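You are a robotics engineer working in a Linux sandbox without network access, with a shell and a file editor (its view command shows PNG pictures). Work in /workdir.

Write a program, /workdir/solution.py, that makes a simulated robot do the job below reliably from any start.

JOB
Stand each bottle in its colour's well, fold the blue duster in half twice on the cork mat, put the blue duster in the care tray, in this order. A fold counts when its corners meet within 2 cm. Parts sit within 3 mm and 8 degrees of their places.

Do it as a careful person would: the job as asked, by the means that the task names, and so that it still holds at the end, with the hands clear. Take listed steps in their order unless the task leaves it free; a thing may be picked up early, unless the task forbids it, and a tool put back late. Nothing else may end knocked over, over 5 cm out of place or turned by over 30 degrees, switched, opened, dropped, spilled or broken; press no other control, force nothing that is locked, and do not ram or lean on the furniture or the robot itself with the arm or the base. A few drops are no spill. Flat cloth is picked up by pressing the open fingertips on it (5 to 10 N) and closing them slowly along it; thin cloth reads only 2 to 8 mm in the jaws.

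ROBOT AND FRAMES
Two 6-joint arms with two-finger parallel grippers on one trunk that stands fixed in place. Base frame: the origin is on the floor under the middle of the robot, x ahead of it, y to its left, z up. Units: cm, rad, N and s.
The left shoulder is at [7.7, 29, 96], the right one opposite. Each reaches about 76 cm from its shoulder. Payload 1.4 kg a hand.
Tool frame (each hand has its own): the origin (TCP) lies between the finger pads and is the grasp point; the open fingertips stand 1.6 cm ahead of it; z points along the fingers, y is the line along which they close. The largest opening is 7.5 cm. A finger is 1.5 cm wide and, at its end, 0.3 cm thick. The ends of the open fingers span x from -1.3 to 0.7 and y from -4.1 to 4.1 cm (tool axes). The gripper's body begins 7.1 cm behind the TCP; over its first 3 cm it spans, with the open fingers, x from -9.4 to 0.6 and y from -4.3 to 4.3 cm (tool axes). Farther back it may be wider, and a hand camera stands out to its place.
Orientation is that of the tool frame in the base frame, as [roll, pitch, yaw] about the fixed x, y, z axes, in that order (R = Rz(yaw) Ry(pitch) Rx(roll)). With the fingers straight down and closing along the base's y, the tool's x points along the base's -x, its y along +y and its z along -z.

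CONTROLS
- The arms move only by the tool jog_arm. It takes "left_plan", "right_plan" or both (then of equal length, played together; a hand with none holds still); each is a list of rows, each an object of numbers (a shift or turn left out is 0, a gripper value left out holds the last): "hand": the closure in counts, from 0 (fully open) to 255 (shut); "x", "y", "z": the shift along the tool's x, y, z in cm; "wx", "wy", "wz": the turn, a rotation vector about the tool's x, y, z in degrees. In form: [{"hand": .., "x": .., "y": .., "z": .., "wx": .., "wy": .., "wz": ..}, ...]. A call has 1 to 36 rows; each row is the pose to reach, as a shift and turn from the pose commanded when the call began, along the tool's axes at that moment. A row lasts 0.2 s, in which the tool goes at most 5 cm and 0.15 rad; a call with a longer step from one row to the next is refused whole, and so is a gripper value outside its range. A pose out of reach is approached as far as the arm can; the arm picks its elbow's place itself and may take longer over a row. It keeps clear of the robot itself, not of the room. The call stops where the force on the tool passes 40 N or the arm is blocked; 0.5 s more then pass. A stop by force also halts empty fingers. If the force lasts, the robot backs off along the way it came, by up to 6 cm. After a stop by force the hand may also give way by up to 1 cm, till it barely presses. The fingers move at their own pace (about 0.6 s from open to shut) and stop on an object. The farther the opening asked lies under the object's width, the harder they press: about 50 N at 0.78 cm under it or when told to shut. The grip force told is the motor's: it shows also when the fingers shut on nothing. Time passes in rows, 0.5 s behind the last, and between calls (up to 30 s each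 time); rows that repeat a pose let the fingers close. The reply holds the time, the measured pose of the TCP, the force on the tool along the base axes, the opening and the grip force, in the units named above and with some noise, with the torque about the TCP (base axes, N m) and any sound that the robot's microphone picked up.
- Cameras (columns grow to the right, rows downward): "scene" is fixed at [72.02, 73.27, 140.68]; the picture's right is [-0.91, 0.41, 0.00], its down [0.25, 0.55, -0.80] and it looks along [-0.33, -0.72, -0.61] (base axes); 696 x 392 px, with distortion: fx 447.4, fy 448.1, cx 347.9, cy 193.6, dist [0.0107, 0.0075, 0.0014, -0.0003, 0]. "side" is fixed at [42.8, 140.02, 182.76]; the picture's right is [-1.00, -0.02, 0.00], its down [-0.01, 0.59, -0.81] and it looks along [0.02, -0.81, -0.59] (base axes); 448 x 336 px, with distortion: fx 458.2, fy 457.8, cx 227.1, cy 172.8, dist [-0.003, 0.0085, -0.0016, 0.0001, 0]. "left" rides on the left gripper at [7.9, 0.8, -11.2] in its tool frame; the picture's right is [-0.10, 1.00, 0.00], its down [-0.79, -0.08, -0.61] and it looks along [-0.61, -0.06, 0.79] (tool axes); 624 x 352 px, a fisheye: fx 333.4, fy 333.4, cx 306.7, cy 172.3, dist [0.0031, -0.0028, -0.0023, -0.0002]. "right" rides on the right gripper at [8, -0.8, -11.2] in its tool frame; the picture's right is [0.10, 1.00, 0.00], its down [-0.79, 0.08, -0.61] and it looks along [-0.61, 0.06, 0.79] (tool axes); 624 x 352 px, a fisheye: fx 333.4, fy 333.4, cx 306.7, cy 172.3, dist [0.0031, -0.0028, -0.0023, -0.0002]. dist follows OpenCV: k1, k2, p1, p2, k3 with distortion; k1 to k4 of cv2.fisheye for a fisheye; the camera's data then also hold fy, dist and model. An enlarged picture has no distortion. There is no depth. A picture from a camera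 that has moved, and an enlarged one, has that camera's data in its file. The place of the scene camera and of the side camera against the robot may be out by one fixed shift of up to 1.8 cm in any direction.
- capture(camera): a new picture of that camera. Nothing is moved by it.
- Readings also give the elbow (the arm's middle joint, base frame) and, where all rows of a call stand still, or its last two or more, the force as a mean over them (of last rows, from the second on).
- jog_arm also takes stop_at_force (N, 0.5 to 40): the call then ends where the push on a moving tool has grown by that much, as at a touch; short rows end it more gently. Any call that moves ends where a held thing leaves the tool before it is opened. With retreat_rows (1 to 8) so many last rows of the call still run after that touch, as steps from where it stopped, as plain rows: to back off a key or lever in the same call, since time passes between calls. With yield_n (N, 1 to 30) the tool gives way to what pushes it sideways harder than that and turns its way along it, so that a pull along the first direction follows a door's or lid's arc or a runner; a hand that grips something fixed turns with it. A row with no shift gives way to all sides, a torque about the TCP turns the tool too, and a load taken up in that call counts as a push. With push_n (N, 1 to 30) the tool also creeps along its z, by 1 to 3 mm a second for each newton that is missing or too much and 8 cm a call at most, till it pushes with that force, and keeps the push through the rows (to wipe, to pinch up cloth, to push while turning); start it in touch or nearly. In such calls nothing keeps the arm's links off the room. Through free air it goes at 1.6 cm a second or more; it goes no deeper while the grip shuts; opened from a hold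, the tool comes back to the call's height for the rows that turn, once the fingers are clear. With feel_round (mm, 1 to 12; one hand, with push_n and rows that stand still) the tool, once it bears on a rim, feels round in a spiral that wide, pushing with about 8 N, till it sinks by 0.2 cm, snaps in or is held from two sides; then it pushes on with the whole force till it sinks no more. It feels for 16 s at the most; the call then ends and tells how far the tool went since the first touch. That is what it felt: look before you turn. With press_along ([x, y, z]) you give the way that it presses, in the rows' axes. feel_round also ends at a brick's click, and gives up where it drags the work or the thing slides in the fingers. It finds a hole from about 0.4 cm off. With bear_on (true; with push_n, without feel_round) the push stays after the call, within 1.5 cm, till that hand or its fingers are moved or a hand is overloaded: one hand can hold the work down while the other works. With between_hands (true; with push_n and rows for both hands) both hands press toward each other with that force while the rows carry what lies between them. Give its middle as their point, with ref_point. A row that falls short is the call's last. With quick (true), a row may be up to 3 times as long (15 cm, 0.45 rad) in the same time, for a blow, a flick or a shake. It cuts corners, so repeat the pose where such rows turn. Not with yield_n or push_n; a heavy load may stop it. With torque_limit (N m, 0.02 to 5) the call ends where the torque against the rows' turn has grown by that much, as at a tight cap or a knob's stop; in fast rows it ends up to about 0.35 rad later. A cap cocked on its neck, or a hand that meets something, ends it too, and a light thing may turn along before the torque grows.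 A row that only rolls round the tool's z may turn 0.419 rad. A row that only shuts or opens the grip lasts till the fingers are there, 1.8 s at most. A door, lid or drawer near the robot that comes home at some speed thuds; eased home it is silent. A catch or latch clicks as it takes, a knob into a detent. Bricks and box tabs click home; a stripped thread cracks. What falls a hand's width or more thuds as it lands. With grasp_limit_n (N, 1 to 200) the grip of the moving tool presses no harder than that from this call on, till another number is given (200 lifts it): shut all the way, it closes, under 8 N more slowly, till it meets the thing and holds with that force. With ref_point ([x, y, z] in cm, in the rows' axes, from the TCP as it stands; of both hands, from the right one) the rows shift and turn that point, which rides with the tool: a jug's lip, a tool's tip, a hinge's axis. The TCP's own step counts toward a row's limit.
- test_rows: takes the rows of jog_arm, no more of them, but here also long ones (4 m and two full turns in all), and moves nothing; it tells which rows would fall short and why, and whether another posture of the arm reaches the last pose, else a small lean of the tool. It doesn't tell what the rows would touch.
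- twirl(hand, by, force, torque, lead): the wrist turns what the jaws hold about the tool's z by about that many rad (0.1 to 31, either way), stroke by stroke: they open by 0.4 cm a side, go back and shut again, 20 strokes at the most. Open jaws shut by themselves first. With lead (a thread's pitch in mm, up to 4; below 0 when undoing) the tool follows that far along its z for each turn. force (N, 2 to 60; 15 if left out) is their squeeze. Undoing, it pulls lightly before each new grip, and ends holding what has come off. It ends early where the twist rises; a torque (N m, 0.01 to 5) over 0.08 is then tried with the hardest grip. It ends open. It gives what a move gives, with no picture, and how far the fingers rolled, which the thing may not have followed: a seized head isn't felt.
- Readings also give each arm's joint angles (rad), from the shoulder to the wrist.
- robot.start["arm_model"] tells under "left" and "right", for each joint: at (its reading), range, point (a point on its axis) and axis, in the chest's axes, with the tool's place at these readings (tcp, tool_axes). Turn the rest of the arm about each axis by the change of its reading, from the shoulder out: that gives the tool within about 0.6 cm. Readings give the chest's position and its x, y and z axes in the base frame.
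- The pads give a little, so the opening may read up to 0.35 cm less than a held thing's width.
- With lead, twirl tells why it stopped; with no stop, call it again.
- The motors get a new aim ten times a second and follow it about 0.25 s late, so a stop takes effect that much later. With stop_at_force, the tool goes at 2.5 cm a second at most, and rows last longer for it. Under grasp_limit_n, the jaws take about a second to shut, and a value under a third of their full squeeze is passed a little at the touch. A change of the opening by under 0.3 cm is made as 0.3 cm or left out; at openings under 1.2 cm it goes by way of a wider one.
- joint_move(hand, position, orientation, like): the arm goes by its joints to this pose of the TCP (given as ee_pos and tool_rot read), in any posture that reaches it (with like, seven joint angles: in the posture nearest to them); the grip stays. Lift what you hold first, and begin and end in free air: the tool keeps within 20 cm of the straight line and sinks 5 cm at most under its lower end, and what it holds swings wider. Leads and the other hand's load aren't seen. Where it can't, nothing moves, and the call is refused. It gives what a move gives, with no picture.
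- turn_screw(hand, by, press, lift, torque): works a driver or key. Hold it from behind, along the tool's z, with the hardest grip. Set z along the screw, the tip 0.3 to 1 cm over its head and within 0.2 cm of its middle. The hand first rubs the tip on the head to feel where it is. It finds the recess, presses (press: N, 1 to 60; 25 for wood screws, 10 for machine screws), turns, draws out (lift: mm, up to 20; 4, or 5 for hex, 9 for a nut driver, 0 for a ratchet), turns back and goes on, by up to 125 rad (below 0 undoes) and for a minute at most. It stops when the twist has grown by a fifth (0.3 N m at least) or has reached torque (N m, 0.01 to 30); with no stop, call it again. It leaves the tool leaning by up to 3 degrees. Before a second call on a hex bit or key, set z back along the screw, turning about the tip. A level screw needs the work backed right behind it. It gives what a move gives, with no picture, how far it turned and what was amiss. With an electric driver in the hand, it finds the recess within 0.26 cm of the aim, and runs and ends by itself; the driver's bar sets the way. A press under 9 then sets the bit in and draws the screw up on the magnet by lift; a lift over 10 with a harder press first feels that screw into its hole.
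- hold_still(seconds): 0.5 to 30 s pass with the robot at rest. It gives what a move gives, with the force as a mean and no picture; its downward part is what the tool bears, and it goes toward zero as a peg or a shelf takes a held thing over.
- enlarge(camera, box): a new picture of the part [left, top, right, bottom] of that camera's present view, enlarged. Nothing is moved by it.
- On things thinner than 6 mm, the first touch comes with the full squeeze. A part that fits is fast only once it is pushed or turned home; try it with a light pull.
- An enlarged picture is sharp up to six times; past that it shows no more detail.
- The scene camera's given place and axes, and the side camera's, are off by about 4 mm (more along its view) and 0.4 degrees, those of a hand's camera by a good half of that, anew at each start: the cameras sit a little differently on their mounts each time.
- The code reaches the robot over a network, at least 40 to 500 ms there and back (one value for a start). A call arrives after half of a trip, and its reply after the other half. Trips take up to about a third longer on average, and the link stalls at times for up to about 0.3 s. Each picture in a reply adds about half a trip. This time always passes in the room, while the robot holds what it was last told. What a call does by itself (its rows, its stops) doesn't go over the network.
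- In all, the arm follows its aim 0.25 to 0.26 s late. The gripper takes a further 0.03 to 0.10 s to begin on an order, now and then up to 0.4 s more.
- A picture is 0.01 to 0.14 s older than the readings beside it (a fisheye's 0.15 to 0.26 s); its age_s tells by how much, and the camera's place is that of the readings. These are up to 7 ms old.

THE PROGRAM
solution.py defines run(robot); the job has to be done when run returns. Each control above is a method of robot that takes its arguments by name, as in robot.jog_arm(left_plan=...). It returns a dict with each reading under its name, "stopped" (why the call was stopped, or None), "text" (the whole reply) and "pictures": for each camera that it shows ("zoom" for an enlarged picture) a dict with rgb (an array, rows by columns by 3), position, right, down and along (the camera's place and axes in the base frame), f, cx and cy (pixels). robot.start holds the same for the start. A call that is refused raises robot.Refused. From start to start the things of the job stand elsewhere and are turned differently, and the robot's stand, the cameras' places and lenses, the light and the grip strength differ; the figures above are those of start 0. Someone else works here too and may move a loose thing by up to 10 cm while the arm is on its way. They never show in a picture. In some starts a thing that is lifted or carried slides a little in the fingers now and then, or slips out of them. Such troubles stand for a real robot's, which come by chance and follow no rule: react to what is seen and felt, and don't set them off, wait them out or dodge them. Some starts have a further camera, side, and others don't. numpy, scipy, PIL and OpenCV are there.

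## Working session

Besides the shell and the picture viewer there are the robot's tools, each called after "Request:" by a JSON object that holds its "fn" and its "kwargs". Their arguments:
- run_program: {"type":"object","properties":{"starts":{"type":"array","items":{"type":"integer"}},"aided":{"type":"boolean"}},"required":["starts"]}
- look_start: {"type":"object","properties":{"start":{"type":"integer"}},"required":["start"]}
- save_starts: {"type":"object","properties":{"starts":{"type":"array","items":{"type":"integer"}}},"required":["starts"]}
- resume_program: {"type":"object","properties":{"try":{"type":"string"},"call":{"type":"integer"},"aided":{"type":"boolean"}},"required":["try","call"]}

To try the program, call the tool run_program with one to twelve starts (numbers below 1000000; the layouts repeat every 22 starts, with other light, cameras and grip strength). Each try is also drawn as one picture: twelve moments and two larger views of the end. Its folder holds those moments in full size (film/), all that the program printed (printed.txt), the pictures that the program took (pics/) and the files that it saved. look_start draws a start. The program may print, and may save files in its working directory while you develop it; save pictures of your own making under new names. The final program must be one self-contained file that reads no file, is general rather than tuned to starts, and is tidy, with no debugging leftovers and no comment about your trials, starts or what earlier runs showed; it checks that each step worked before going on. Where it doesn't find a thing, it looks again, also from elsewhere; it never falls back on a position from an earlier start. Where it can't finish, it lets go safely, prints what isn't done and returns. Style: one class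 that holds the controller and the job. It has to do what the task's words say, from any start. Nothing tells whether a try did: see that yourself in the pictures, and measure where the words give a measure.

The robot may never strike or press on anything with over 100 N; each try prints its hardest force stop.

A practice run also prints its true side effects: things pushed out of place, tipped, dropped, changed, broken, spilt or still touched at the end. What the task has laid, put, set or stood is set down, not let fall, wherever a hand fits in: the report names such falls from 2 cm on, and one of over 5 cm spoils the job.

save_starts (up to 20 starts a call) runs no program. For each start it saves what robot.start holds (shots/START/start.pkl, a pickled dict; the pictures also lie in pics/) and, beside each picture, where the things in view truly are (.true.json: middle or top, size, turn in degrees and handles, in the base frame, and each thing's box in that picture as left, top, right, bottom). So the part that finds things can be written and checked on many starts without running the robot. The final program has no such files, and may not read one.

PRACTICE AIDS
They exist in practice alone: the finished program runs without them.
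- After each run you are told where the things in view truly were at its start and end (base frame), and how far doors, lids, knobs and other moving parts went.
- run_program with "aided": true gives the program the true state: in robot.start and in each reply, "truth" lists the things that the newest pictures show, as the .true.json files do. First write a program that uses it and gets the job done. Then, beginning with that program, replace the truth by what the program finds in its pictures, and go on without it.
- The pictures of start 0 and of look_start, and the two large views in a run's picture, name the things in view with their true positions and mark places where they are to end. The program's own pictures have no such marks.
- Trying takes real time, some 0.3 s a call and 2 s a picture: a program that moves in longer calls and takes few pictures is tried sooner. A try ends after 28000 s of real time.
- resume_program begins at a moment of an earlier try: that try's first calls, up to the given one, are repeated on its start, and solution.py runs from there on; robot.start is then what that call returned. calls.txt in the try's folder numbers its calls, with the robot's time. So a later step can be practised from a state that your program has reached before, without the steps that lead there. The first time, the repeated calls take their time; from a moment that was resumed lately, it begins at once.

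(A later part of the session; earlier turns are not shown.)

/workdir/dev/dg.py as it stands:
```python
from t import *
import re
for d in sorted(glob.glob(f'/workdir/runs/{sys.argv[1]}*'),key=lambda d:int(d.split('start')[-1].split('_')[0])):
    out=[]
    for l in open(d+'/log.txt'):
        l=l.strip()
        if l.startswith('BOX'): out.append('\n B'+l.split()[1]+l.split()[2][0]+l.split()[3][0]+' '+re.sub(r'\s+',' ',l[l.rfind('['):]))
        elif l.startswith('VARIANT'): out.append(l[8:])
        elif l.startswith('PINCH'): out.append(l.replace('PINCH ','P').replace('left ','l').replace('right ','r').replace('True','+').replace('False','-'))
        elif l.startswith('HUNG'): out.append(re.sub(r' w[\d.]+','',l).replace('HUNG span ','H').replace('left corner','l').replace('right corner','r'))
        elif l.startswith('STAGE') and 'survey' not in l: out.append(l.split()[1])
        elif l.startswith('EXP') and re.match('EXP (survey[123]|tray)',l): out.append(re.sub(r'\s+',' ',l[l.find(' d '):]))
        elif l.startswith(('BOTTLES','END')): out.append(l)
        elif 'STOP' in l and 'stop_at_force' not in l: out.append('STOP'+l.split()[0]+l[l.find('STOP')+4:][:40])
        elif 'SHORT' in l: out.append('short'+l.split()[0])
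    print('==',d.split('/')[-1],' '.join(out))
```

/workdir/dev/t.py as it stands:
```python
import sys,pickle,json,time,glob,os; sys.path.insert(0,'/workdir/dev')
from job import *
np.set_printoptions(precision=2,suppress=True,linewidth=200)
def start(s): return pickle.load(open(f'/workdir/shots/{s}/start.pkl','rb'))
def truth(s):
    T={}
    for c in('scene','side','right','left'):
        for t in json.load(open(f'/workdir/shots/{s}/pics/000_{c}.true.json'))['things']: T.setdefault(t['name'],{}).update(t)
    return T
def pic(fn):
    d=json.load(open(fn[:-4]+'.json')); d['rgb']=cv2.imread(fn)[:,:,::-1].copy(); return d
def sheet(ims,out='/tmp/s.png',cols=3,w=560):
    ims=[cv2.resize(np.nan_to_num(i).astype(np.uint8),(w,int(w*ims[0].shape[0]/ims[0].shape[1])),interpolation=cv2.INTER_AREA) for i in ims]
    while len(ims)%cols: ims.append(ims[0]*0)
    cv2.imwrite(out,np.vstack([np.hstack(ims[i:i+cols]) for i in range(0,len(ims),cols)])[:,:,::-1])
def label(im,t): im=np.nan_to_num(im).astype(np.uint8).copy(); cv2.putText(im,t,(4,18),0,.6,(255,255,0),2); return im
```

Request:
{"fn": "run_program", "kwargs": {"starts": [110,111,112,113,114,115,116,117,118,119,120,131], "aided": true}}

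```text
start 110: the program ran to its end; ended at 474 s after 343 calls; force stops 0; side effects: none; picture: runs/088_start110/film.png
truly, at the start (base frame, cm): polish bottle middle [60.3, -3.1, 79.4], turned 21.0 degrees; fret oil bottle middle [45.8, -1.0, 79.4], turned -101.0 degrees; cleaner bottle middle [34.6, -4.4, 79.4], turned -170.0 degrees; blue duster middle [57.3, 24.2, 76.6], its own corners [[60.4, 27.3, 74.4], [51.8, 30.9, 74.4], [59.2, 29.1, 75.8], [55.2, 12.4, 74.4]], 18% lying open; cork mat top [53.0, 22.5, 74.3], turned -90.0 degrees; care tray top [44.0, -20.0, 74.6], turned -90.0 degrees; care tray middle [47.0, -20.0, 75.5], turned -90.0 degrees
truly, at the end (base frame, cm): polish bottle middle [58.6, -12.6, 80.0], turned 37.0 degrees; fret oil bottle middle [58.5, -20.0, 80.0], turned -101.0 degrees; cleaner bottle middle [58.6, -27.4, 80.0], turned 156.0 degrees; blue duster middle [43.5, -20.6, 75.1], its own corners [[48.7, -12.2, 75.9], [49.0, -12.3, 76.0], [49.2, -12.7, 74.7], [47.7, -13.1, 75.7]], 26% lying open; cork mat top [53.0, 22.5, 74.3], turned -90.0 degrees; care tray top [44.0, -20.0, 74.6], turned -90.0 degrees; care tray middle [47.0, -20.0, 75.5], turned -90.0 degrees

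start 111: the program ran to its end; ended at 407 s after 214 calls; force stops 0; side effects: none; picture: runs/088_start111/film.png
truly, at the start (base frame, cm): polish bottle middle [36.6, -9.1, 79.4], turned -17.0 degrees; fret oil bottle middle [50.4, -6.0, 79.4], turned 73.0 degrees; cleaner bottle middle [56.0, -9.0, 79.4], turned -85.0 degrees; blue duster middle [54.5, 13.8, 76.4], its own corners [[59.6, 14.2, 74.4], [54.1, 20.9, 74.5], [54.9, 22.1, 79.4], [47.4, 2.8, 74.4]], 25% lying open; cork mat top [53.0, 17.5, 74.3], turned -90.0 degrees; care tray top [44.0, -25.0, 74.6], turned -90.0 degrees; care tray middle [47.0, -25.0, 75.5], turned -90.0 degrees; red plug middle [42.0, 49.2, 74.6], turned 90.0 degrees
truly, at the end (base frame, cm): polish bottle middle [44.6, -24.8, 80.0], turned -8.0 degrees; fret oil bottle middle [50.4, -6.0, 79.4], turned 73.0 degrees; cleaner bottle middle [56.0, -9.0, 79.4], turned -85.0 degrees; blue duster middle [54.5, 13.8, 76.4], its own corners [[59.6, 14.2, 74.4], [54.1, 20.9, 74.5], [54.9, 22.1, 79.4], [47.4, 2.8, 74.4]], 25% lying open; care tray top [44.0, -25.0, 74.6], turned -90.0 degrees; yellow plug middle [37.2, 50.2, 74.6], turned 90.0 degrees; red plug middle [42.0, 49.2, 74.6], turned 90.0 degrees; green plug middle [46.8, 52.6, 74.6], turned 90.0 degrees; care tray middle [47.0, -25.0, 75.5], turned -90.0 degrees; white plug middle [51.6, 50.0, 74.6], turned 90.0 degrees

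start 112: the program ran to its end; ended at 502 s after 325 calls; force stops 0; side effects: none; picture: runs/088_start112/film.png
truly, at the start (base frame, cm): polish bottle middle [38.9, -4.4, 79.4], turned -165.0 degrees; fret oil bottle middle [68.2, -3.2, 79.4], turned 66.0 degrees; cleaner bottle middle [50.7, -3.7, 79.4], turned -107.0 degrees; blue duster middle [51.1, 23.3, 76.3], its own corners [[55.8, 24.5, 74.4], [50.4, 32.5, 74.4], [57.0, 26.4, 76.4], [45.1, 11.9, 74.4]], 22% lying open; cork mat top [53.0, 22.5, 74.3], turned -90.0 degrees; care tray top [44.0, -20.0, 74.6], turned -90.0 degrees; care tray middle [47.0, -20.0, 75.5], turned -90.0 degrees
truly, at the end (base frame, cm): polish bottle middle [58.6, -12.6, 80.0], turned 176.0 degrees; fret oil bottle middle [58.6, -20.0, 80.0], turned 118.0 degrees; cleaner bottle middle [58.6, -27.5, 80.0], turned -134.0 degrees; blue duster middle [44.1, -16.2, 75.7], its own corners [[43.1, -3.8, 74.1], [52.9, -14.5, 74.7], [53.8, -18.0, 75.0], [42.3, -5.0, 74.3]], 33% lying open; cork mat top [53.0, 22.5, 74.3], turned -90.0 degrees; care tray top [44.0, -20.0, 74.6], turned -90.0 degrees; care tray middle [47.0, -20.0, 75.5], turned -90.0 degrees

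start 113: the program ran to its end; ended at 649 s after 458 calls; force stops 0; side effects: none; picture: runs/088_start113/film.png
truly, at the start (base frame, cm): polish bottle middle [26.8, -6.0, 79.4], turned -110.0 degrees; fret oil bottle middle [59.5, -8.3, 79.4], turned 10.0 degrees; cleaner bottle middle [36.2, -9.1, 79.4], turned -19.0 degrees; blue duster middle [51.9, 11.7, 76.5], its own corners [[57.0, 14.3, 74.4], [50.8, 20.2, 74.4], [39.7, 10.8, 74.4], [49.4, -0.3, 74.5]], 25% lying open; cork mat top [48.0, 17.5, 74.3], turned -90.0 degrees; care tray top [39.0, -25.0, 74.6], turned -90.0 degrees; care tray middle [42.0, -25.0, 75.5], turned -90.0 degrees
truly, at the end (base frame, cm): polish bottle middle [54.7, -16.9, 80.0], turned -137.0 degrees; fret oil bottle middle [54.6, -24.3, 80.0], turned 29.0 degrees; cleaner bottle middle [54.4, -31.6, 80.0], turned -58.0 degrees; blue duster middle [45.6, -6.8, 74.9], its own corners [[36.0, -5.8, 74.1], [45.0, -6.1, 75.7], [37.4, -1.7, 74.4], [37.6, -2.4, 74.6]], 25% lying open; cork mat top [48.0, 17.5, 74.3], turned -90.0 degrees; care tray top [40.0, -23.9, 74.6], turned -91.0 degrees; care tray middle [43.0, -24.0, 75.5], turned -91.0 degrees
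")
job.Unfinished: the duster could not be folded and put in the tray

start 114: the program ran to its end; ended at 449 s after 242 calls; force stops 0; side effects: ck cloth is still touched; picture: runs/088_start114/film.png
truly, at the start (base frame, cm): polish bottle middle [37.4, -1.9, 79.4], turned 148.0 degrees; fret oil bottle middle [57.1, -3.9, 79.4], turned -33.0 degrees; cleaner bottle middle [44.4, -4.2, 79.4], turned -89.0 degrees; blue duster middle [61.3, 23.6, 76.3], its own corners [[66.2, 26.1, 74.7], [57.7, 30.4, 74.4], [67.0, 19.7, 77.0], [62.8, 12.9, 74.4]], 22% lying open; cork mat top [58.0, 22.5, 74.3], turned -90.0 degrees; care tray top [49.0, -20.0, 74.6], turned -90.0 degrees; care tray middle [52.0, -20.0, 75.5], turned -90.0 degrees
truly, at the end (base frame, cm): polish bottle middle [63.6, -12.6, 80.0], turned 123.0 degrees; fret oil bottle middle [63.6, -20.0, 80.0], turned -13.0 degrees; cleaner bottle middle [63.6, -27.4, 80.0], turned -121.0 degrees; blue duster middle [48.4, 15.2, 77.1], its own corners [[50.6, 20.5, 74.4], [62.9, 17.5, 85.6], [50.8, 20.5, 74.6], [38.5, 7.8, 74.4]], 37% lying open; cork mat top [58.0, 22.5, 74.3], turned -90.0 degrees; care tray top [49.0, -20.0, 74.6], turned -90.0 degrees; care tray middle [52.0, -20.0, 75.5], turned -90.0 degrees; white plug middle [56.6, 55.0, 74.6], turned 90.0 degrees; red plug middle [47.0, 54.2, 74.6], turned 90.0 degrees; green plug middle [51.8, 57.6, 74.6], turned 90.0 degrees
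")
job.Unfinished: the duster could not be folded and put in the tray

start 115: the program ran to its end; ended at 420 s after 295 calls; force stops 0; side effects: ck cloth is still touched; picture: runs/088_start115/film.png
truly, at the start (base frame, cm): polish bottle middle [43.8, -18.8, 79.4], turned 171.0 degrees; fret oil bottle middle [65.6, -21.1, 79.4], turned -22.0 degrees; cleaner bottle middle [34.6, -19.6, 79.4], turned -89.0 degrees; blue duster middle [57.9, 6.8, 76.3], its own corners [[62.2, 9.3, 74.4], [54.8, 17.7, 75.1], [61.8, 12.3, 78.0], [55.3, -4.3, 74.6]], 20% lying open; cork mat top [53.0, 7.5, 74.3], turned -90.0 degrees; care tray top [44.0, -35.0, 74.6], turned -90.0 degrees; care tray middle [47.0, -35.0, 75.5], turned -90.0 degrees
truly, at the end (base frame, cm): polish bottle middle [58.6, -27.7, 80.0], turned 157.0 degrees; fret oil bottle middle [58.6, -35.0, 80.0], turned -68.0 degrees; cleaner bottle middle [58.6, -42.4, 80.0], turned -127.0 degrees; blue duster middle [49.0, 3.8, 74.7], its own corners [[34.8, -11.1, 74.4], [34.9, 18.0, 74.4], [59.1, 16.6, 77.4], [59.3, -10.0, 75.0]], 90% lying open; cork mat top [53.0, 7.5, 74.3], turned -90.0 degrees; care tray top [44.0, -35.0, 74.6], turned -90.0 degrees; white plug middle [51.6, 40.0, 74.6], turned 90.0 degrees; care tray middle [47.0, -35.0, 75.5], turned -90.0 degrees; red plug middle [42.0, 39.2, 74.6], turned 90.0 degrees; green plug middle [46.8, 42.6, 74.6], turned 90.0 degrees; yellow plug middle [37.2, 40.2, 74.6], turned 90.0 degrees
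")
job.Unfinished: the duster could not be folded and put in the tray

start 116: the program ran to its end; ended at 450 s after 269 calls; force stops 0; side effects: ck cloth is still touched; picture: runs/088_start116/film.png
truly, at the start (base frame, cm): polish bottle middle [38.0, -14.0, 79.4], turned 101.0 degrees; fret oil bottle middle [56.8, -13.3, 79.4], turned 69.0 degrees; cleaner bottle middle [31.1, -12.1, 79.4], turned -44.0 degrees; blue duster middle [42.4, 9.8, 76.3], its own corners [[46.7, 12.6, 74.4], [38.6, 17.5, 74.4], [48.0, 14.9, 77.4], [41.0, -2.4, 74.5]], 21% lying open; cork mat top [48.0, 12.5, 74.3], turned -90.0 degrees; care tray top [39.0, -30.0, 74.6], turned -90.0 degrees; care tray middle [42.0, -30.0, 75.5], turned -90.0 degrees; red plug middle [37.0, 44.2, 74.6], turned 90.0 degrees; yellow plug middle [32.2, 45.2, 74.6], turned 90.0 degrees; white plug middle [46.6, 45.0, 74.6], turned 90.0 degrees
truly, at the end (base frame, cm): polish bottle middle [53.5, -22.7, 80.0], turned 82.0 degrees; fret oil bottle middle [53.6, -29.9, 80.0], turned 108.0 degrees; cleaner bottle middle [53.6, -37.3, 80.0], turned -89.0 degrees; blue duster middle [57.2, 8.6, 78.0], its own corners [[51.7, 3.8, 74.4], [49.6, 4.2, 74.4], [57.3, 13.6, 74.4], [54.3, 3.9, 74.4]], 18% lying open; cork mat top [48.0, 12.5, 74.3], turned -90.0 degrees; care tray top [39.0, -30.0, 74.6], turned -90.0 degrees; care tray middle [42.0, -30.0, 75.5], turned -90.0 degrees; white plug middle [46.6, 45.0, 74.6], turned 90.0 degrees; red plug middle [37.0, 44.2, 74.6], turned 90.0 degrees
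")
job.Unfinished: the duster could not be folded and put in the tray

start 117: the program ran to its end; ended at 453 s after 271 calls; force stops 0; side effects: ck cloth is still touched; picture: runs/088_start117/film.png
truly, at the start (base frame, cm): polish bottle middle [58.4, -8.8, 79.4], turned 146.0 degrees; fret oil bottle middle [48.4, -8.1, 79.4], turned -87.0 degrees; cleaner bottle middle [40.6, -8.2, 79.4], turned 144.0 degrees; blue duster middle [44.8, 15.0, 76.7], its own corners [[49.9, 16.2, 74.4], [46.0, 26.1, 75.4], [51.0, 19.2, 79.0], [37.0, 4.3, 74.4]], 23% lying open; cork mat top [48.0, 17.5, 74.3], turned -90.0 degrees; care tray top [39.0, -25.0, 74.6], turned -90.0 degrees; care tray middle [42.0, -25.0, 75.5], turned -90.0 degrees
truly, at the end (base frame, cm): polish bottle middle [53.6, -17.6, 80.0], turned 139.0 degrees; fret oil bottle middle [53.6, -25.0, 80.0], turned -51.0 degrees; cleaner bottle middle [53.6, -32.4, 80.0], turned 108.0 degrees; blue duster middle [51.9, 14.7, 74.7], its own corners [[41.8, 31.5, 74.4], [57.8, 25.6, 77.4], [56.0, -1.3, 75.4], [36.9, 3.6, 75.2]], 79% lying open; cork mat top [48.0, 17.5, 74.3], turned -90.0 degrees; care tray top [39.0, -25.0, 74.6], turned -90.0 degrees; white plug middle [46.6, 50.0, 74.6], turned 90.0 degrees; care tray middle [42.0, -25.0, 75.5], turned -90.0 degrees; red plug middle [37.0, 49.2, 74.6], turned 90.0 degrees; green plug middle [41.8, 52.6, 74.6], turned 90.0 degrees; yellow plug middle [32.2, 50.2, 74.6], turned 90.0 degrees
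")
job.Unfinished: the duster could not be folded and put in the tray

start 118: the program ran to its end; ended at 524 s after 372 calls; force stops 0; side effects: ck cloth is still touched; picture: runs/088_start118/film.png
truly, at the start (base frame, cm): polish bottle middle [38.1, -13.2, 79.4], turned -179.0 degrees; fret oil bottle middle [50.8, -12.9, 79.4], turned -22.0 degrees; cleaner bottle middle [30.2, -11.8, 79.4], turned 33.0 degrees; blue duster middle [52.9, 13.8, 75.9], its own corners [[55.2, 16.8, 74.4], [46.4, 18.3, 74.7], [55.9, 18.8, 75.4], [56.6, 1.1, 74.5]], 22% lying open; cork mat top [53.0, 12.5, 74.3], turned -90.0 degrees; care tray top [44.0, -30.0, 74.6], turned -90.0 degrees; care tray middle [47.0, -30.0, 75.5], turned -90.0 degrees
truly, at the end (base frame, cm): polish bottle middle [58.6, -22.7, 80.0], turned 161.0 degrees; fret oil bottle middle [58.7, -30.0, 80.0], turned -45.0 degrees; cleaner bottle middle [58.6, -37.4, 80.0], turned -13.0 degrees; blue duster middle [55.4, 8.0, 74.9], its own corners [[51.6, -8.4, 74.4], [47.4, -5.7, 74.4], [48.7, 24.0, 74.4], [48.0, 20.8, 74.4]], 50% lying open; cork mat top [53.0, 12.5, 74.3], turned -90.0 degrees; care tray top [44.0, -30.0, 74.6], turned -90.0 degrees; white plug middle [51.6, 45.0, 74.6], turned 90.0 degrees; care tray middle [47.0, -30.0, 75.5], turned -90.0 degrees; red plug middle [42.0, 44.2, 74.6], turned 90.0 degrees; green plug middle [46.8, 47.6, 74.6], turned 90.0 degrees; yellow plug middle [37.2, 45.2, 74.6], turned 90.0 degrees
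")
job.Unfinished: the duster could not be folded and put in the tray

start 119: the program ran to its end; ended at 457 s after 294 calls; force stops 0; side effects: none; picture: runs/088_start119/film.png
truly, at the start (base frame, cm): polish bottle middle [47.5, -8.1, 79.4], turned -12.0 degrees; fret oil bottle middle [54.3, -7.8, 79.4], turned -166.0 degrees; cleaner bottle middle [30.9, -8.2, 79.4], turned -16.0 degrees; blue duster middle [55.9, 14.9, 76.5], its own corners [[58.8, 18.0, 74.4], [50.9, 21.9, 74.8], [61.1, 16.2, 75.6], [56.1, 0.3, 74.5]], 20% lying open; cork mat top [53.0, 17.5, 74.3], turned -90.0 degrees; care tray top [44.0, -25.0, 74.6], turned -90.0 degrees; care tray middle [47.0, -25.0, 75.5], turned -90.0 degrees
truly, at the end (base frame, cm): polish bottle middle [58.6, -17.6, 80.0], turned -27.0 degrees; fret oil bottle middle [58.6, -25.1, 80.0], turned 118.0 degrees; cleaner bottle middle [58.6, -32.3, 80.0], turned -59.0 degrees; blue duster middle [43.8, -24.4, 75.1], its own corners [[38.0, -16.0, 74.7], [40.8, -15.8, 75.2], [35.4, -19.7, 74.7], [37.6, -15.5, 74.9]], 29% lying open; cork mat top [53.0, 17.5, 74.3], turned -90.0 degrees; care tray top [44.0, -25.0, 74.6], turned -90.0 degrees; care tray middle [47.0, -25.0, 75.5], turned -90.0 degrees

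start 120: the program ran to its end; ended at 448 s after 272 calls; force stops 0; side effects: ck cloth is still touched; picture: runs/088_start120/film.png
truly, at the start (base frame, cm): polish bottle middle [32.8, -7.0, 79.4], turned 170.0 degrees; fret oil bottle middle [39.6, -8.7, 79.4], turned 59.0 degrees; cleaner bottle middle [25.4, -8.4, 79.4], turned 154.0 degrees; blue duster middle [47.6, 14.9, 76.4], its own corners [[50.7, 17.2, 74.4], [42.5, 23.2, 74.4], [51.4, 21.6, 76.2], [45.7, 3.2, 74.4]], 20% lying open; cork mat top [43.0, 17.5, 74.3], turned -90.0 degrees; care tray top [34.0, -25.0, 74.6], turned -90.0 degrees; care tray middle [37.0, -25.0, 75.5], turned -90.0 degrees
truly, at the end (base frame, cm): polish bottle middle [48.6, -17.6, 80.0], turned 155.0 degrees; fret oil bottle middle [48.6, -25.1, 80.0], turned 89.0 degrees; cleaner bottle middle [48.6, -32.4, 80.0], turned 78.0 degrees; blue duster middle [49.6, 10.7, 74.7], its own corners [[37.5, -6.0, 74.1], [58.8, -1.3, 74.6], [60.2, 26.4, 79.1], [33.9, 23.1, 74.4]], 88% lying open; cork mat top [43.0, 17.5, 74.3], turned -90.0 degrees; care tray top [34.0, -25.0, 74.6], turned -90.0 degrees; white plug middle [41.6, 50.0, 74.6], turned 90.0 degrees; care tray middle [37.0, -25.0, 75.5], turned -90.0 degrees; green plug middle [36.8, 52.6, 74.6], turned 90.0 degrees; red plug middle [32.0, 49.2, 74.6], turned 90.0 degrees; yellow plug middle [27.2, 50.2, 74.6], turned 90.0 degrees
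")
job.Unfinished: the duster could not be folded and put in the tray

start 131: the program ran to its end; ended at 466 s after 313 calls; force stops 0; side effects: ck cloth is still touched; picture: runs/088_start131/film.png
truly, at the start (base frame, cm): polish bottle middle [36.7, -16.1, 79.4], turned 9.0 degrees; fret oil bottle middle [56.8, -18.7, 79.4], turned 40.0 degrees; cleaner bottle middle [46.0, -18.0, 79.4], turned 161.0 degrees; blue duster middle [64.0, 3.7, 75.8], its own corners [[68.5, 5.3, 74.4], [62.2, 11.3, 74.4], [55.9, 7.1, 74.4], [61.5, -8.9, 74.4]], 28% lying open; cork mat top [58.0, 7.5, 74.3], turned -90.0 degrees; care tray top [49.0, -35.0, 74.6], turned -90.0 degrees; care tray middle [52.0, -35.0, 75.5], turned -90.0 degrees; yellow plug middle [42.2, 40.2, 74.6], turned 90.0 degrees; red plug middle [47.0, 39.2, 74.6], turned 90.0 degrees
truly, at the end (base frame, cm): polish bottle middle [63.6, -27.6, 80.0], turned -13.0 degrees; fret oil bottle middle [63.6, -35.0, 80.0], turned -15.0 degrees; cleaner bottle middle [63.6, -42.3, 80.0], turned 132.0 degrees; blue duster middle [59.4, 2.8, 75.0], its own corners [[50.8, 17.5, 74.4], [54.0, -12.0, 74.4], [55.3, -12.3, 74.9], [53.9, 17.0, 74.4]], 49% lying open; cork mat top [58.0, 7.5, 74.3], turned -90.0 degrees; care tray top [49.0, -35.0, 74.6], turned -90.0 degrees; white plug middle [56.6, 40.0, 74.6], turned 90.0 degrees; care tray middle [52.0, -35.0, 75.5], turned -90.0 degrees; red plug middle [47.0, 39.2, 74.6], turned 90.0 degrees; green plug middle [51.8, 42.6, 74.6], turned 90.0 degrees; yellow plug middle [42.2, 40.2, 74.6], turned 90.0 degrees
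")
job.Unfinished: the duster could not be folded and put in the tray
```

```bash
cd /workdir/dev; python3 dg.py 088 | cut -c1-230
```

```text
== 088_start110 {} 
 B0NN [ 8.69 17.51] 0.77 P+ rw0.16 P+ lw0.23 H34.6 l1 d3.6 r3 d2.0 
 B0lN [21.52 24.31] 0.69 P+ rw0.16 H20.4 l1 d3.1 r0 d0.8 
 B0rN [22.65 25.35] 0.89 P+ lw0.17 H25.0 l3 d0.2 r0 d0.8 
 B0l0 [29. 29.2] 0.98 
 B0N0 [29.19 29.42] 1.00 short#216 short#217 P- lw6.58 ironed 
 B0N0 [29.1 29.29] 1.00 P+ lw0.22 rw0.22 pinched1 hung1 
 B1N1 [14.2 29.6] 1.01  d [ 0.1 1.1 28.5 28.6 29.6 29.7] 3D [ 1.6 29.7] P+ rw0.18 lifted2 under2 Pend 0.25 taken2 drawn2 top2 down2 short#297 short#299 short#300 
 B2NN [15.15 13.43] 0.97  d [0.3 1. 4.5 4.8 5.5 5.8] 3D [1.1 5.9] P+ lw0.32 pinched_turn hung_turn 
 B2N2 [14.3 14.11] 0.98  d [1.5 1.7 1.9 2.5 3. 4. ] 3D [1.7 4.1] P+ rw0.36 pinched3 in3 
 Btray[- [16.98 17.44] 0.98 tray  d [0.3 0.4 0.7 1.3 1.5 1.6] 3D [1.4 1.8] END ok 472.60 1507.05
== 088_start111 {lift: 5.50, lift_lean: 0.00, turn: drag} STOP#22 stopped in row 5 (right hand): the held STOP#177 stopped in row 4 (right hand): the held BOTTLES a bottle could not be stood in its well END ok 406.50 767.04
== 088_start112 {lift: 3.00, lift_lean: 0.30} 
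 B0NN [ 8.83 20.94] 0.86 P+ rw0.27 P+ lw0.19 H28.4 l1 d5.1 r3 d4.3 
 B0lN [20.95 23.61] 0.88 P+ rw0.11 H21.8 l1 d4.5 r0 d0.7 
 B0rN [22.72 21.02] 0.89 P+ lw0.15 H27.1 l3 d0.4 r0 d0.4 
 B0l0 [29.11 29.16] 0.99 
 B0N0 [29.44 29.51] 1.00 short#199 short#200 P- lw6.57 ironed 
 B0N0 [29.4 29.2] 1.01 P+ lw0.23 rw0.23 pinched1 hung1 
 B1N1 [15.73 29.66] 0.98  d [ 2.1 5.5 26.8 28.6 29.1 31.1] 3D [ 5.5 31.1] P+ rw0.19 lifted2 under2 Pend 0.23 taken2 drawn2 top2 down2 short#265 short#267 short#268 
 B2N2 [15.09 14.89] 0.99  d [1. 1.2 1.6 1.7 2.4 2.9] 3D [1.4 3. ] P- lw0.0 
 B2N2 [14.94 15.28] 0.99  d [0.7 1.7 1.8 2.2 2.2 3. ] 3D [1.8 3.1] P+ lw0.19 pinched_turn hung_turn 
 B2NN [12.24 14.81] 0.84  d [1.6 3.1 5.8 6. 8.3 8.9] 3D [3.3 9. ] P+ rw0.19 pinched3 in3 
 Btray[3 [16.46 25.16] 0.83 tray  d [ 1.4 3.6 14.2 14.5 17.4 17.8] 3D [ 3.6 17.8] END ok 499.70 1508.53
== 088_start113 {turn: drag} 
 B0NN [16.75 14.2 ] 0.81 P+ rw0.15 P+ lw0.36 H33.3 l1 d2.2 r3 d0.3 
 B0lN [21.5 27.13] 0.74 P- rw0.0 P+ rw0.15 H0.0 l1 d2.3 r2 d0.2 
 B0lN [22.35 13.72] 0.88 P+ rw0.21 H31.2 l1 d2.2 r3 d0.8 
 B0rN [21.49 26. ] 0.69 P+ lw0.12 H26.7 l0 d0.1 r3 d0.8 
 B0l0 [28.89 28.74] 0.97 
 B0N0 [28.93 28.95] 0.99 short#232 P- rw6.6 ironed P- lw6.54 ironed 
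 B0N0 [29.08 29.07] 1.00 P+ lw0.21 rw0.21 pinched1 hung1 
 B1N1 [14. 29.4] 1.01  d [ 0.7 1.3 28.1 28.2 28.8 28.9] 3D [ 1.3 28.9] P+ rw0.18 lifted2 under2 Pend 0.24 taken2 STOP#308 stopped in row 6 (left hand): the arm w drawn2 top2 down2 short#319 short#321 
 B2N2 [15.46 14.9 ] 0.98  d [ 0.9 4. 4.8 9.8 9.9 10.4] 3D [ 4. 10.7] P+ lw0.3 pinched_turn hung_turn 
 B2NN [16.38 16.82] 0.95  d [0.8 3.7 4.3 8.3 8.8 9. ] 3D [3.7 9.2] P- rw3.6 
 B2NN [16.45 16.89] 0.95  d [0.8 3.7 4.3 8.3 8.8 9. ] 3D [3.7 9.2] P- rw0.0 
 B2NN [16.32 16.45] 0.96  d [0.7 3.8 4.3 8.3 8.8 9. ] 3D [3.8 9.1] P- rw3.6 
 B2NN [16.17 16.44] 0.97  d [0.7 3.8 4.3 8.3 8.8 9. ] 3D [3.8 9.1] P- rw3.6 
 B2NN [16.25 16.44] 0.97  d [0.7 3.8 4.3 8.3 8.8 9. ] 3D [3.8 9.1] P- rw3.6 
 B2NN [16.3 16.43] 0.96  d [0.7 3.8 4.3 8.3 8.8 9. ] 3D [3.8 9.1] P- rw3.6 
 B2NN [16.25 16.38] 0.97  d [0.7 3.8 4.3 8.3 8.8 9. ] 3D [3.8 9.1] P- rw3.6
== 088_start114 {lift: 5.50, lift_lean: 0.00} 
 B0NN [ 8.39 19.84] 0.92 P- lw0.0 
 B0NN [ 8.77 20.54] 0.88 P+ lw0.31 H0.0 l1 d4.5 
 B0lN [21.16 9.63] 0.86 P+ rw0.22 H29.1 l1 d4.7 r3 d3.3 
 B0rN [17.08 30.07] 0.75 P+ lw0.17 H24.7 l0 d1.5 r3 d3.2 
 B0lN [23.69 28.24] 0.94 
 B0NN [25.11 28.74] 0.95 P- rw0.0 P+ lw0.17 H0.0 l1 d0.8
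== 088_start115 {lift: 3.00, lift_lean: 0.30, turn: drag} 
 B0NN [ 7.88 18.98] 0.90 P+ rw0.24 P+ lw0.14 H34.9 l1 d1.1 r3 d7.9 
 B0lN [24.95 24.35] 0.77 P- rw0.0 P+ rw0.16 H27.2 l1 d0.8 r0 d1.2 
 B0rN [26.6 29.24] 1.01 
 B0NN [26.43 29.22] 1.01 P+ rw0.18 P+ lw0.17 H27.1 l2 d1.3 r3 d0.2 
 B0lN [26.04 29.75] 1.00 
 B0NN [26.51 29.44] 1.00 P+ rw0.16 P+ lw0.18 H27.3 l1 d0.5 r0 d1.1 
 B0lN [26.56 30.09] 1.00 
 B0NN [26.66 29.58] 1.01 P+ rw0.18 P+ lw0.16 H27.1 l2 d0.5 r3 d0.4
== 088_start116 {} 
 B0NN [ 8.35 19.32] 0.89 P+ rw0.34 P+ lw0.26 H27.6 l1 d2.7 r3 d4.8 
 B0lN [13.87 26.88] 0.78 P- rw0.0 P+ rw0.23 H23.2 l1 d2.6 r0 d0.3 
 B0rN [23.73 27.71] 0.89 P+ lw0.16 H27.9 l3 d0.3 r0 d0.6 
 B0l0 [29.02 30.47] 0.98 
 B0N0 [29.4 29.4] 1.00 short#186 short#187 P- lw6.58 ironed 
 B0N0 [29.31 29.4 ] 1.00 P+ lw0.23 rw0.21 pinched1 hung1 
 B1N1 [14.28 29.69] 1.01  d [ 0.4 0.9 28.7 28.9 29.6 29.8] 3D [ 1.3 29.8] P+ rw0.18 lifted2 under2 Pend 0.18 taken2 STOP#242 stopped in row 7 (left hand): the arm w drawn2 top2 short#250 down2 short#253 short#254 
 B2NN [16.39 20.67] 0.86  d [ 1.1 2.2 2.3 18.2 19.3 19.4] 3D [ 2.3 19.4] P+ lw0.23 H0.0 l3 d17.0
== 088_start117 {lift: 5.50, lift_lean: 0.00, turn: drag} 
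 B0NN [ 9.65 21. ] 0.81 P+ rw0.17 P+ lw0.15 H40.3 l1 d0.7 r3 d0.1 
 B0lN [28.85 27.7 ] 0.73 P- rw0.0 P+ rw0.17 H25.8 l1 d0.8 r2 d0.8 
 B0rN [23.91 28.88] 0.99 
 B0NN [23.94 29.13] 1.00 P+ rw0.27 P+ lw0.16 H26.2 l0 d0.4 r3 d0.8 
 B0lN [24. 29.4] 1.00 
 B0NN [24.6 29.2] 1.01 P+ rw0.18 P+ lw0.18 H26.5 l1 d1.2 r2 d1.6
== 088_start118 {lift: 3.00, lift_lean: 0.30} 
 B0NN [ 8.54 21.78] 0.86 P+ rw0.16 P+ lw0.28 H26.5 l1 d6.2 r3 d4.8 
 B0lN [15.98 26.17] 0.85 P+ rw0.12 H18.4 l1 d6.1 r0 d0.7 
 B0rN [25.17 19.06] 0.90 P+ lw0.16 H27.1 l3 d0.8 r0 d0.7 
 B0lN [28.71 29.09] 0.95 
 B0N0 [28.98 29.42] 1.00 short#222 P- lw6.62 ironed 
 B0N0 [29.08 29.24] 1.00 P+ lw0.23 rw0.23 pinched1 hung1 
 B1N1 [14.87 30.64] 0.99  d [ 1.6 3.1 27. 28.5 29.2 30.8] 3D [ 3.2 30.8] STOP#279 stopped in row 3 (right hand): the held P- rw0.0 
 B1N1 [15. 30.4] 0.98  d [ 1.5 3. 27. 28.4 29.1 30.6] 3D [ 3.1 30.6] P- rw0.0 
 B1N1 [14.93 29.96] 0.97  d [ 1. 3. 26.7 27.7 28.9 29.9] 3D [ 3.2 29.9] P- rw0.0 
 B1N1 [14.92 29.85] 0.96  d [ 1. 3. 26.8 27.8 29. 30. ] 3D [ 3.2 30. ] P- rw0.0 
 B1NN [15.02 29.92] 0.95  d [ 1. 3. 26.8 27.8 29. 30. ] 3D [ 3.2 30. ] P+ rw0.18 P+ lw0.16 H28.0 l2 d12.1 r0 d12.0
== 088_start119 {turn: drag} 
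 B0NN [ 7.51 21.41] 0.87 P+ rw0.21 P+ lw0.96 H31.5 l1 d6.9 r3 d2.7 
 B0lN [25.49 26.15] 0.72 P+ rw0.18 H25.3 l1 d4.1 r0 d1.1 
 B0rN [23.93 29.07] 0.88 P+ lw0.18 H25.0 l3 d1.8 r0 d0.9 
 B0l0 [29.17 28.96] 0.98 
 B0N0 [29.43 29.3 ] 0.99 P- rw6.58 ironed 
 B0N0 [29.32 29.11] 1.00 P+ lw0.21 rw0.23 pinched1 hung1 
 B1N1 [15.02 29.49] 1.00  d [ 1.5 1.9 27.7 28.2 28.9 29.3] 3D [ 2. 29.3] P+ rw0.18 lifted2 under2 Pend 0.26 taken2 drawn2 top2 short#246 down2 short#249 
 B2N2 [15.5 14.89] 0.99  d [0.5 1.5 1.7 1.9 2.1 2.4] 3D [1.5 2.4] P+ lw0.23 pinched_turn hung_turn 
 B2NN [16.19 15.25] 0.98  d [0.7 1.9 2.2 3. 3.3 4.7] 3D [1.9 4.7] P+ rw0.18 pinched3 in3 
 Btray[- [17.14 18.24] 0.97 tray  d [0.6 2.8 3.2 4.5 4.7 6.7] 3D [2.9 6.7] END ok 454.60 1529.25
== 088_start120 {lift: 5.50, lift_lean: 0.00} 
 B0NN [ 8.96 19.92] 0.76 P+ rw0.29 P+ lw0.26 H30.3 l1 d2.4 r3 d1.3 
 B0lN [24.69 22.02] 0.83 P+ rw0.19 H21.6 l1 d2.4 r0 d1.3 
 B0rN [22.82 19.44] 0.83 short#233 P+ lw0.19 short#234 H26.3 l3 d1.1 r0 d1.3 
 B0lN [26.86 28.61] 0.99 
 B0NN [26.47 28.79] 1.00 P+ rw0.22 P+ lw0.19 H26.8 l2 d1.4 r1 d0.9
== 088_start131 {lift: 3.00, lift_lean: 0.30, turn: drag} 
 B0NN [11.54 21.09] 0.88 P+ rw0.21 P+ lw0.29 H26.1 l1 d2.1 r3 d5.0 
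 B0lN [16.22 24.53] 0.80 P- rw0.0 P+ rw0.19 H19.6 l1 d2.6 r2 d0.3 
 B0rN [21.06 22.8 ] 0.91 P+ lw0.15 H25.9 l3 d0.8 r2 d0.4 
 B0l0 [29.2 29.12] 0.97 
 B0N0 [29.45 29.31] 1.00 P- rw6.61 ironed 
 B0N0 [29.39 29.21] 1.00 STOP#243 stopped in row 15 (right hand): the hel P+ lw0.21 rw0.23 pinched1 hung1 
 B1N1 [14.4 29.6] 1.01  d [ 0.5 0.6 29. 29.1 29.4 29.5] 3D [ 0.7 29.5] P+ rw0.19 lifted2 under2 Pend 0.00 taken2 
 B1NN [14.99 28.05] 0.97  d [ 0.3 1.7 25. 25.1 26.7 26.8] 3D [ 1.7 26.8] P+ rw0.25 P+ lw0.21 H26.6 l3 d11.9 r2 d11.2
```

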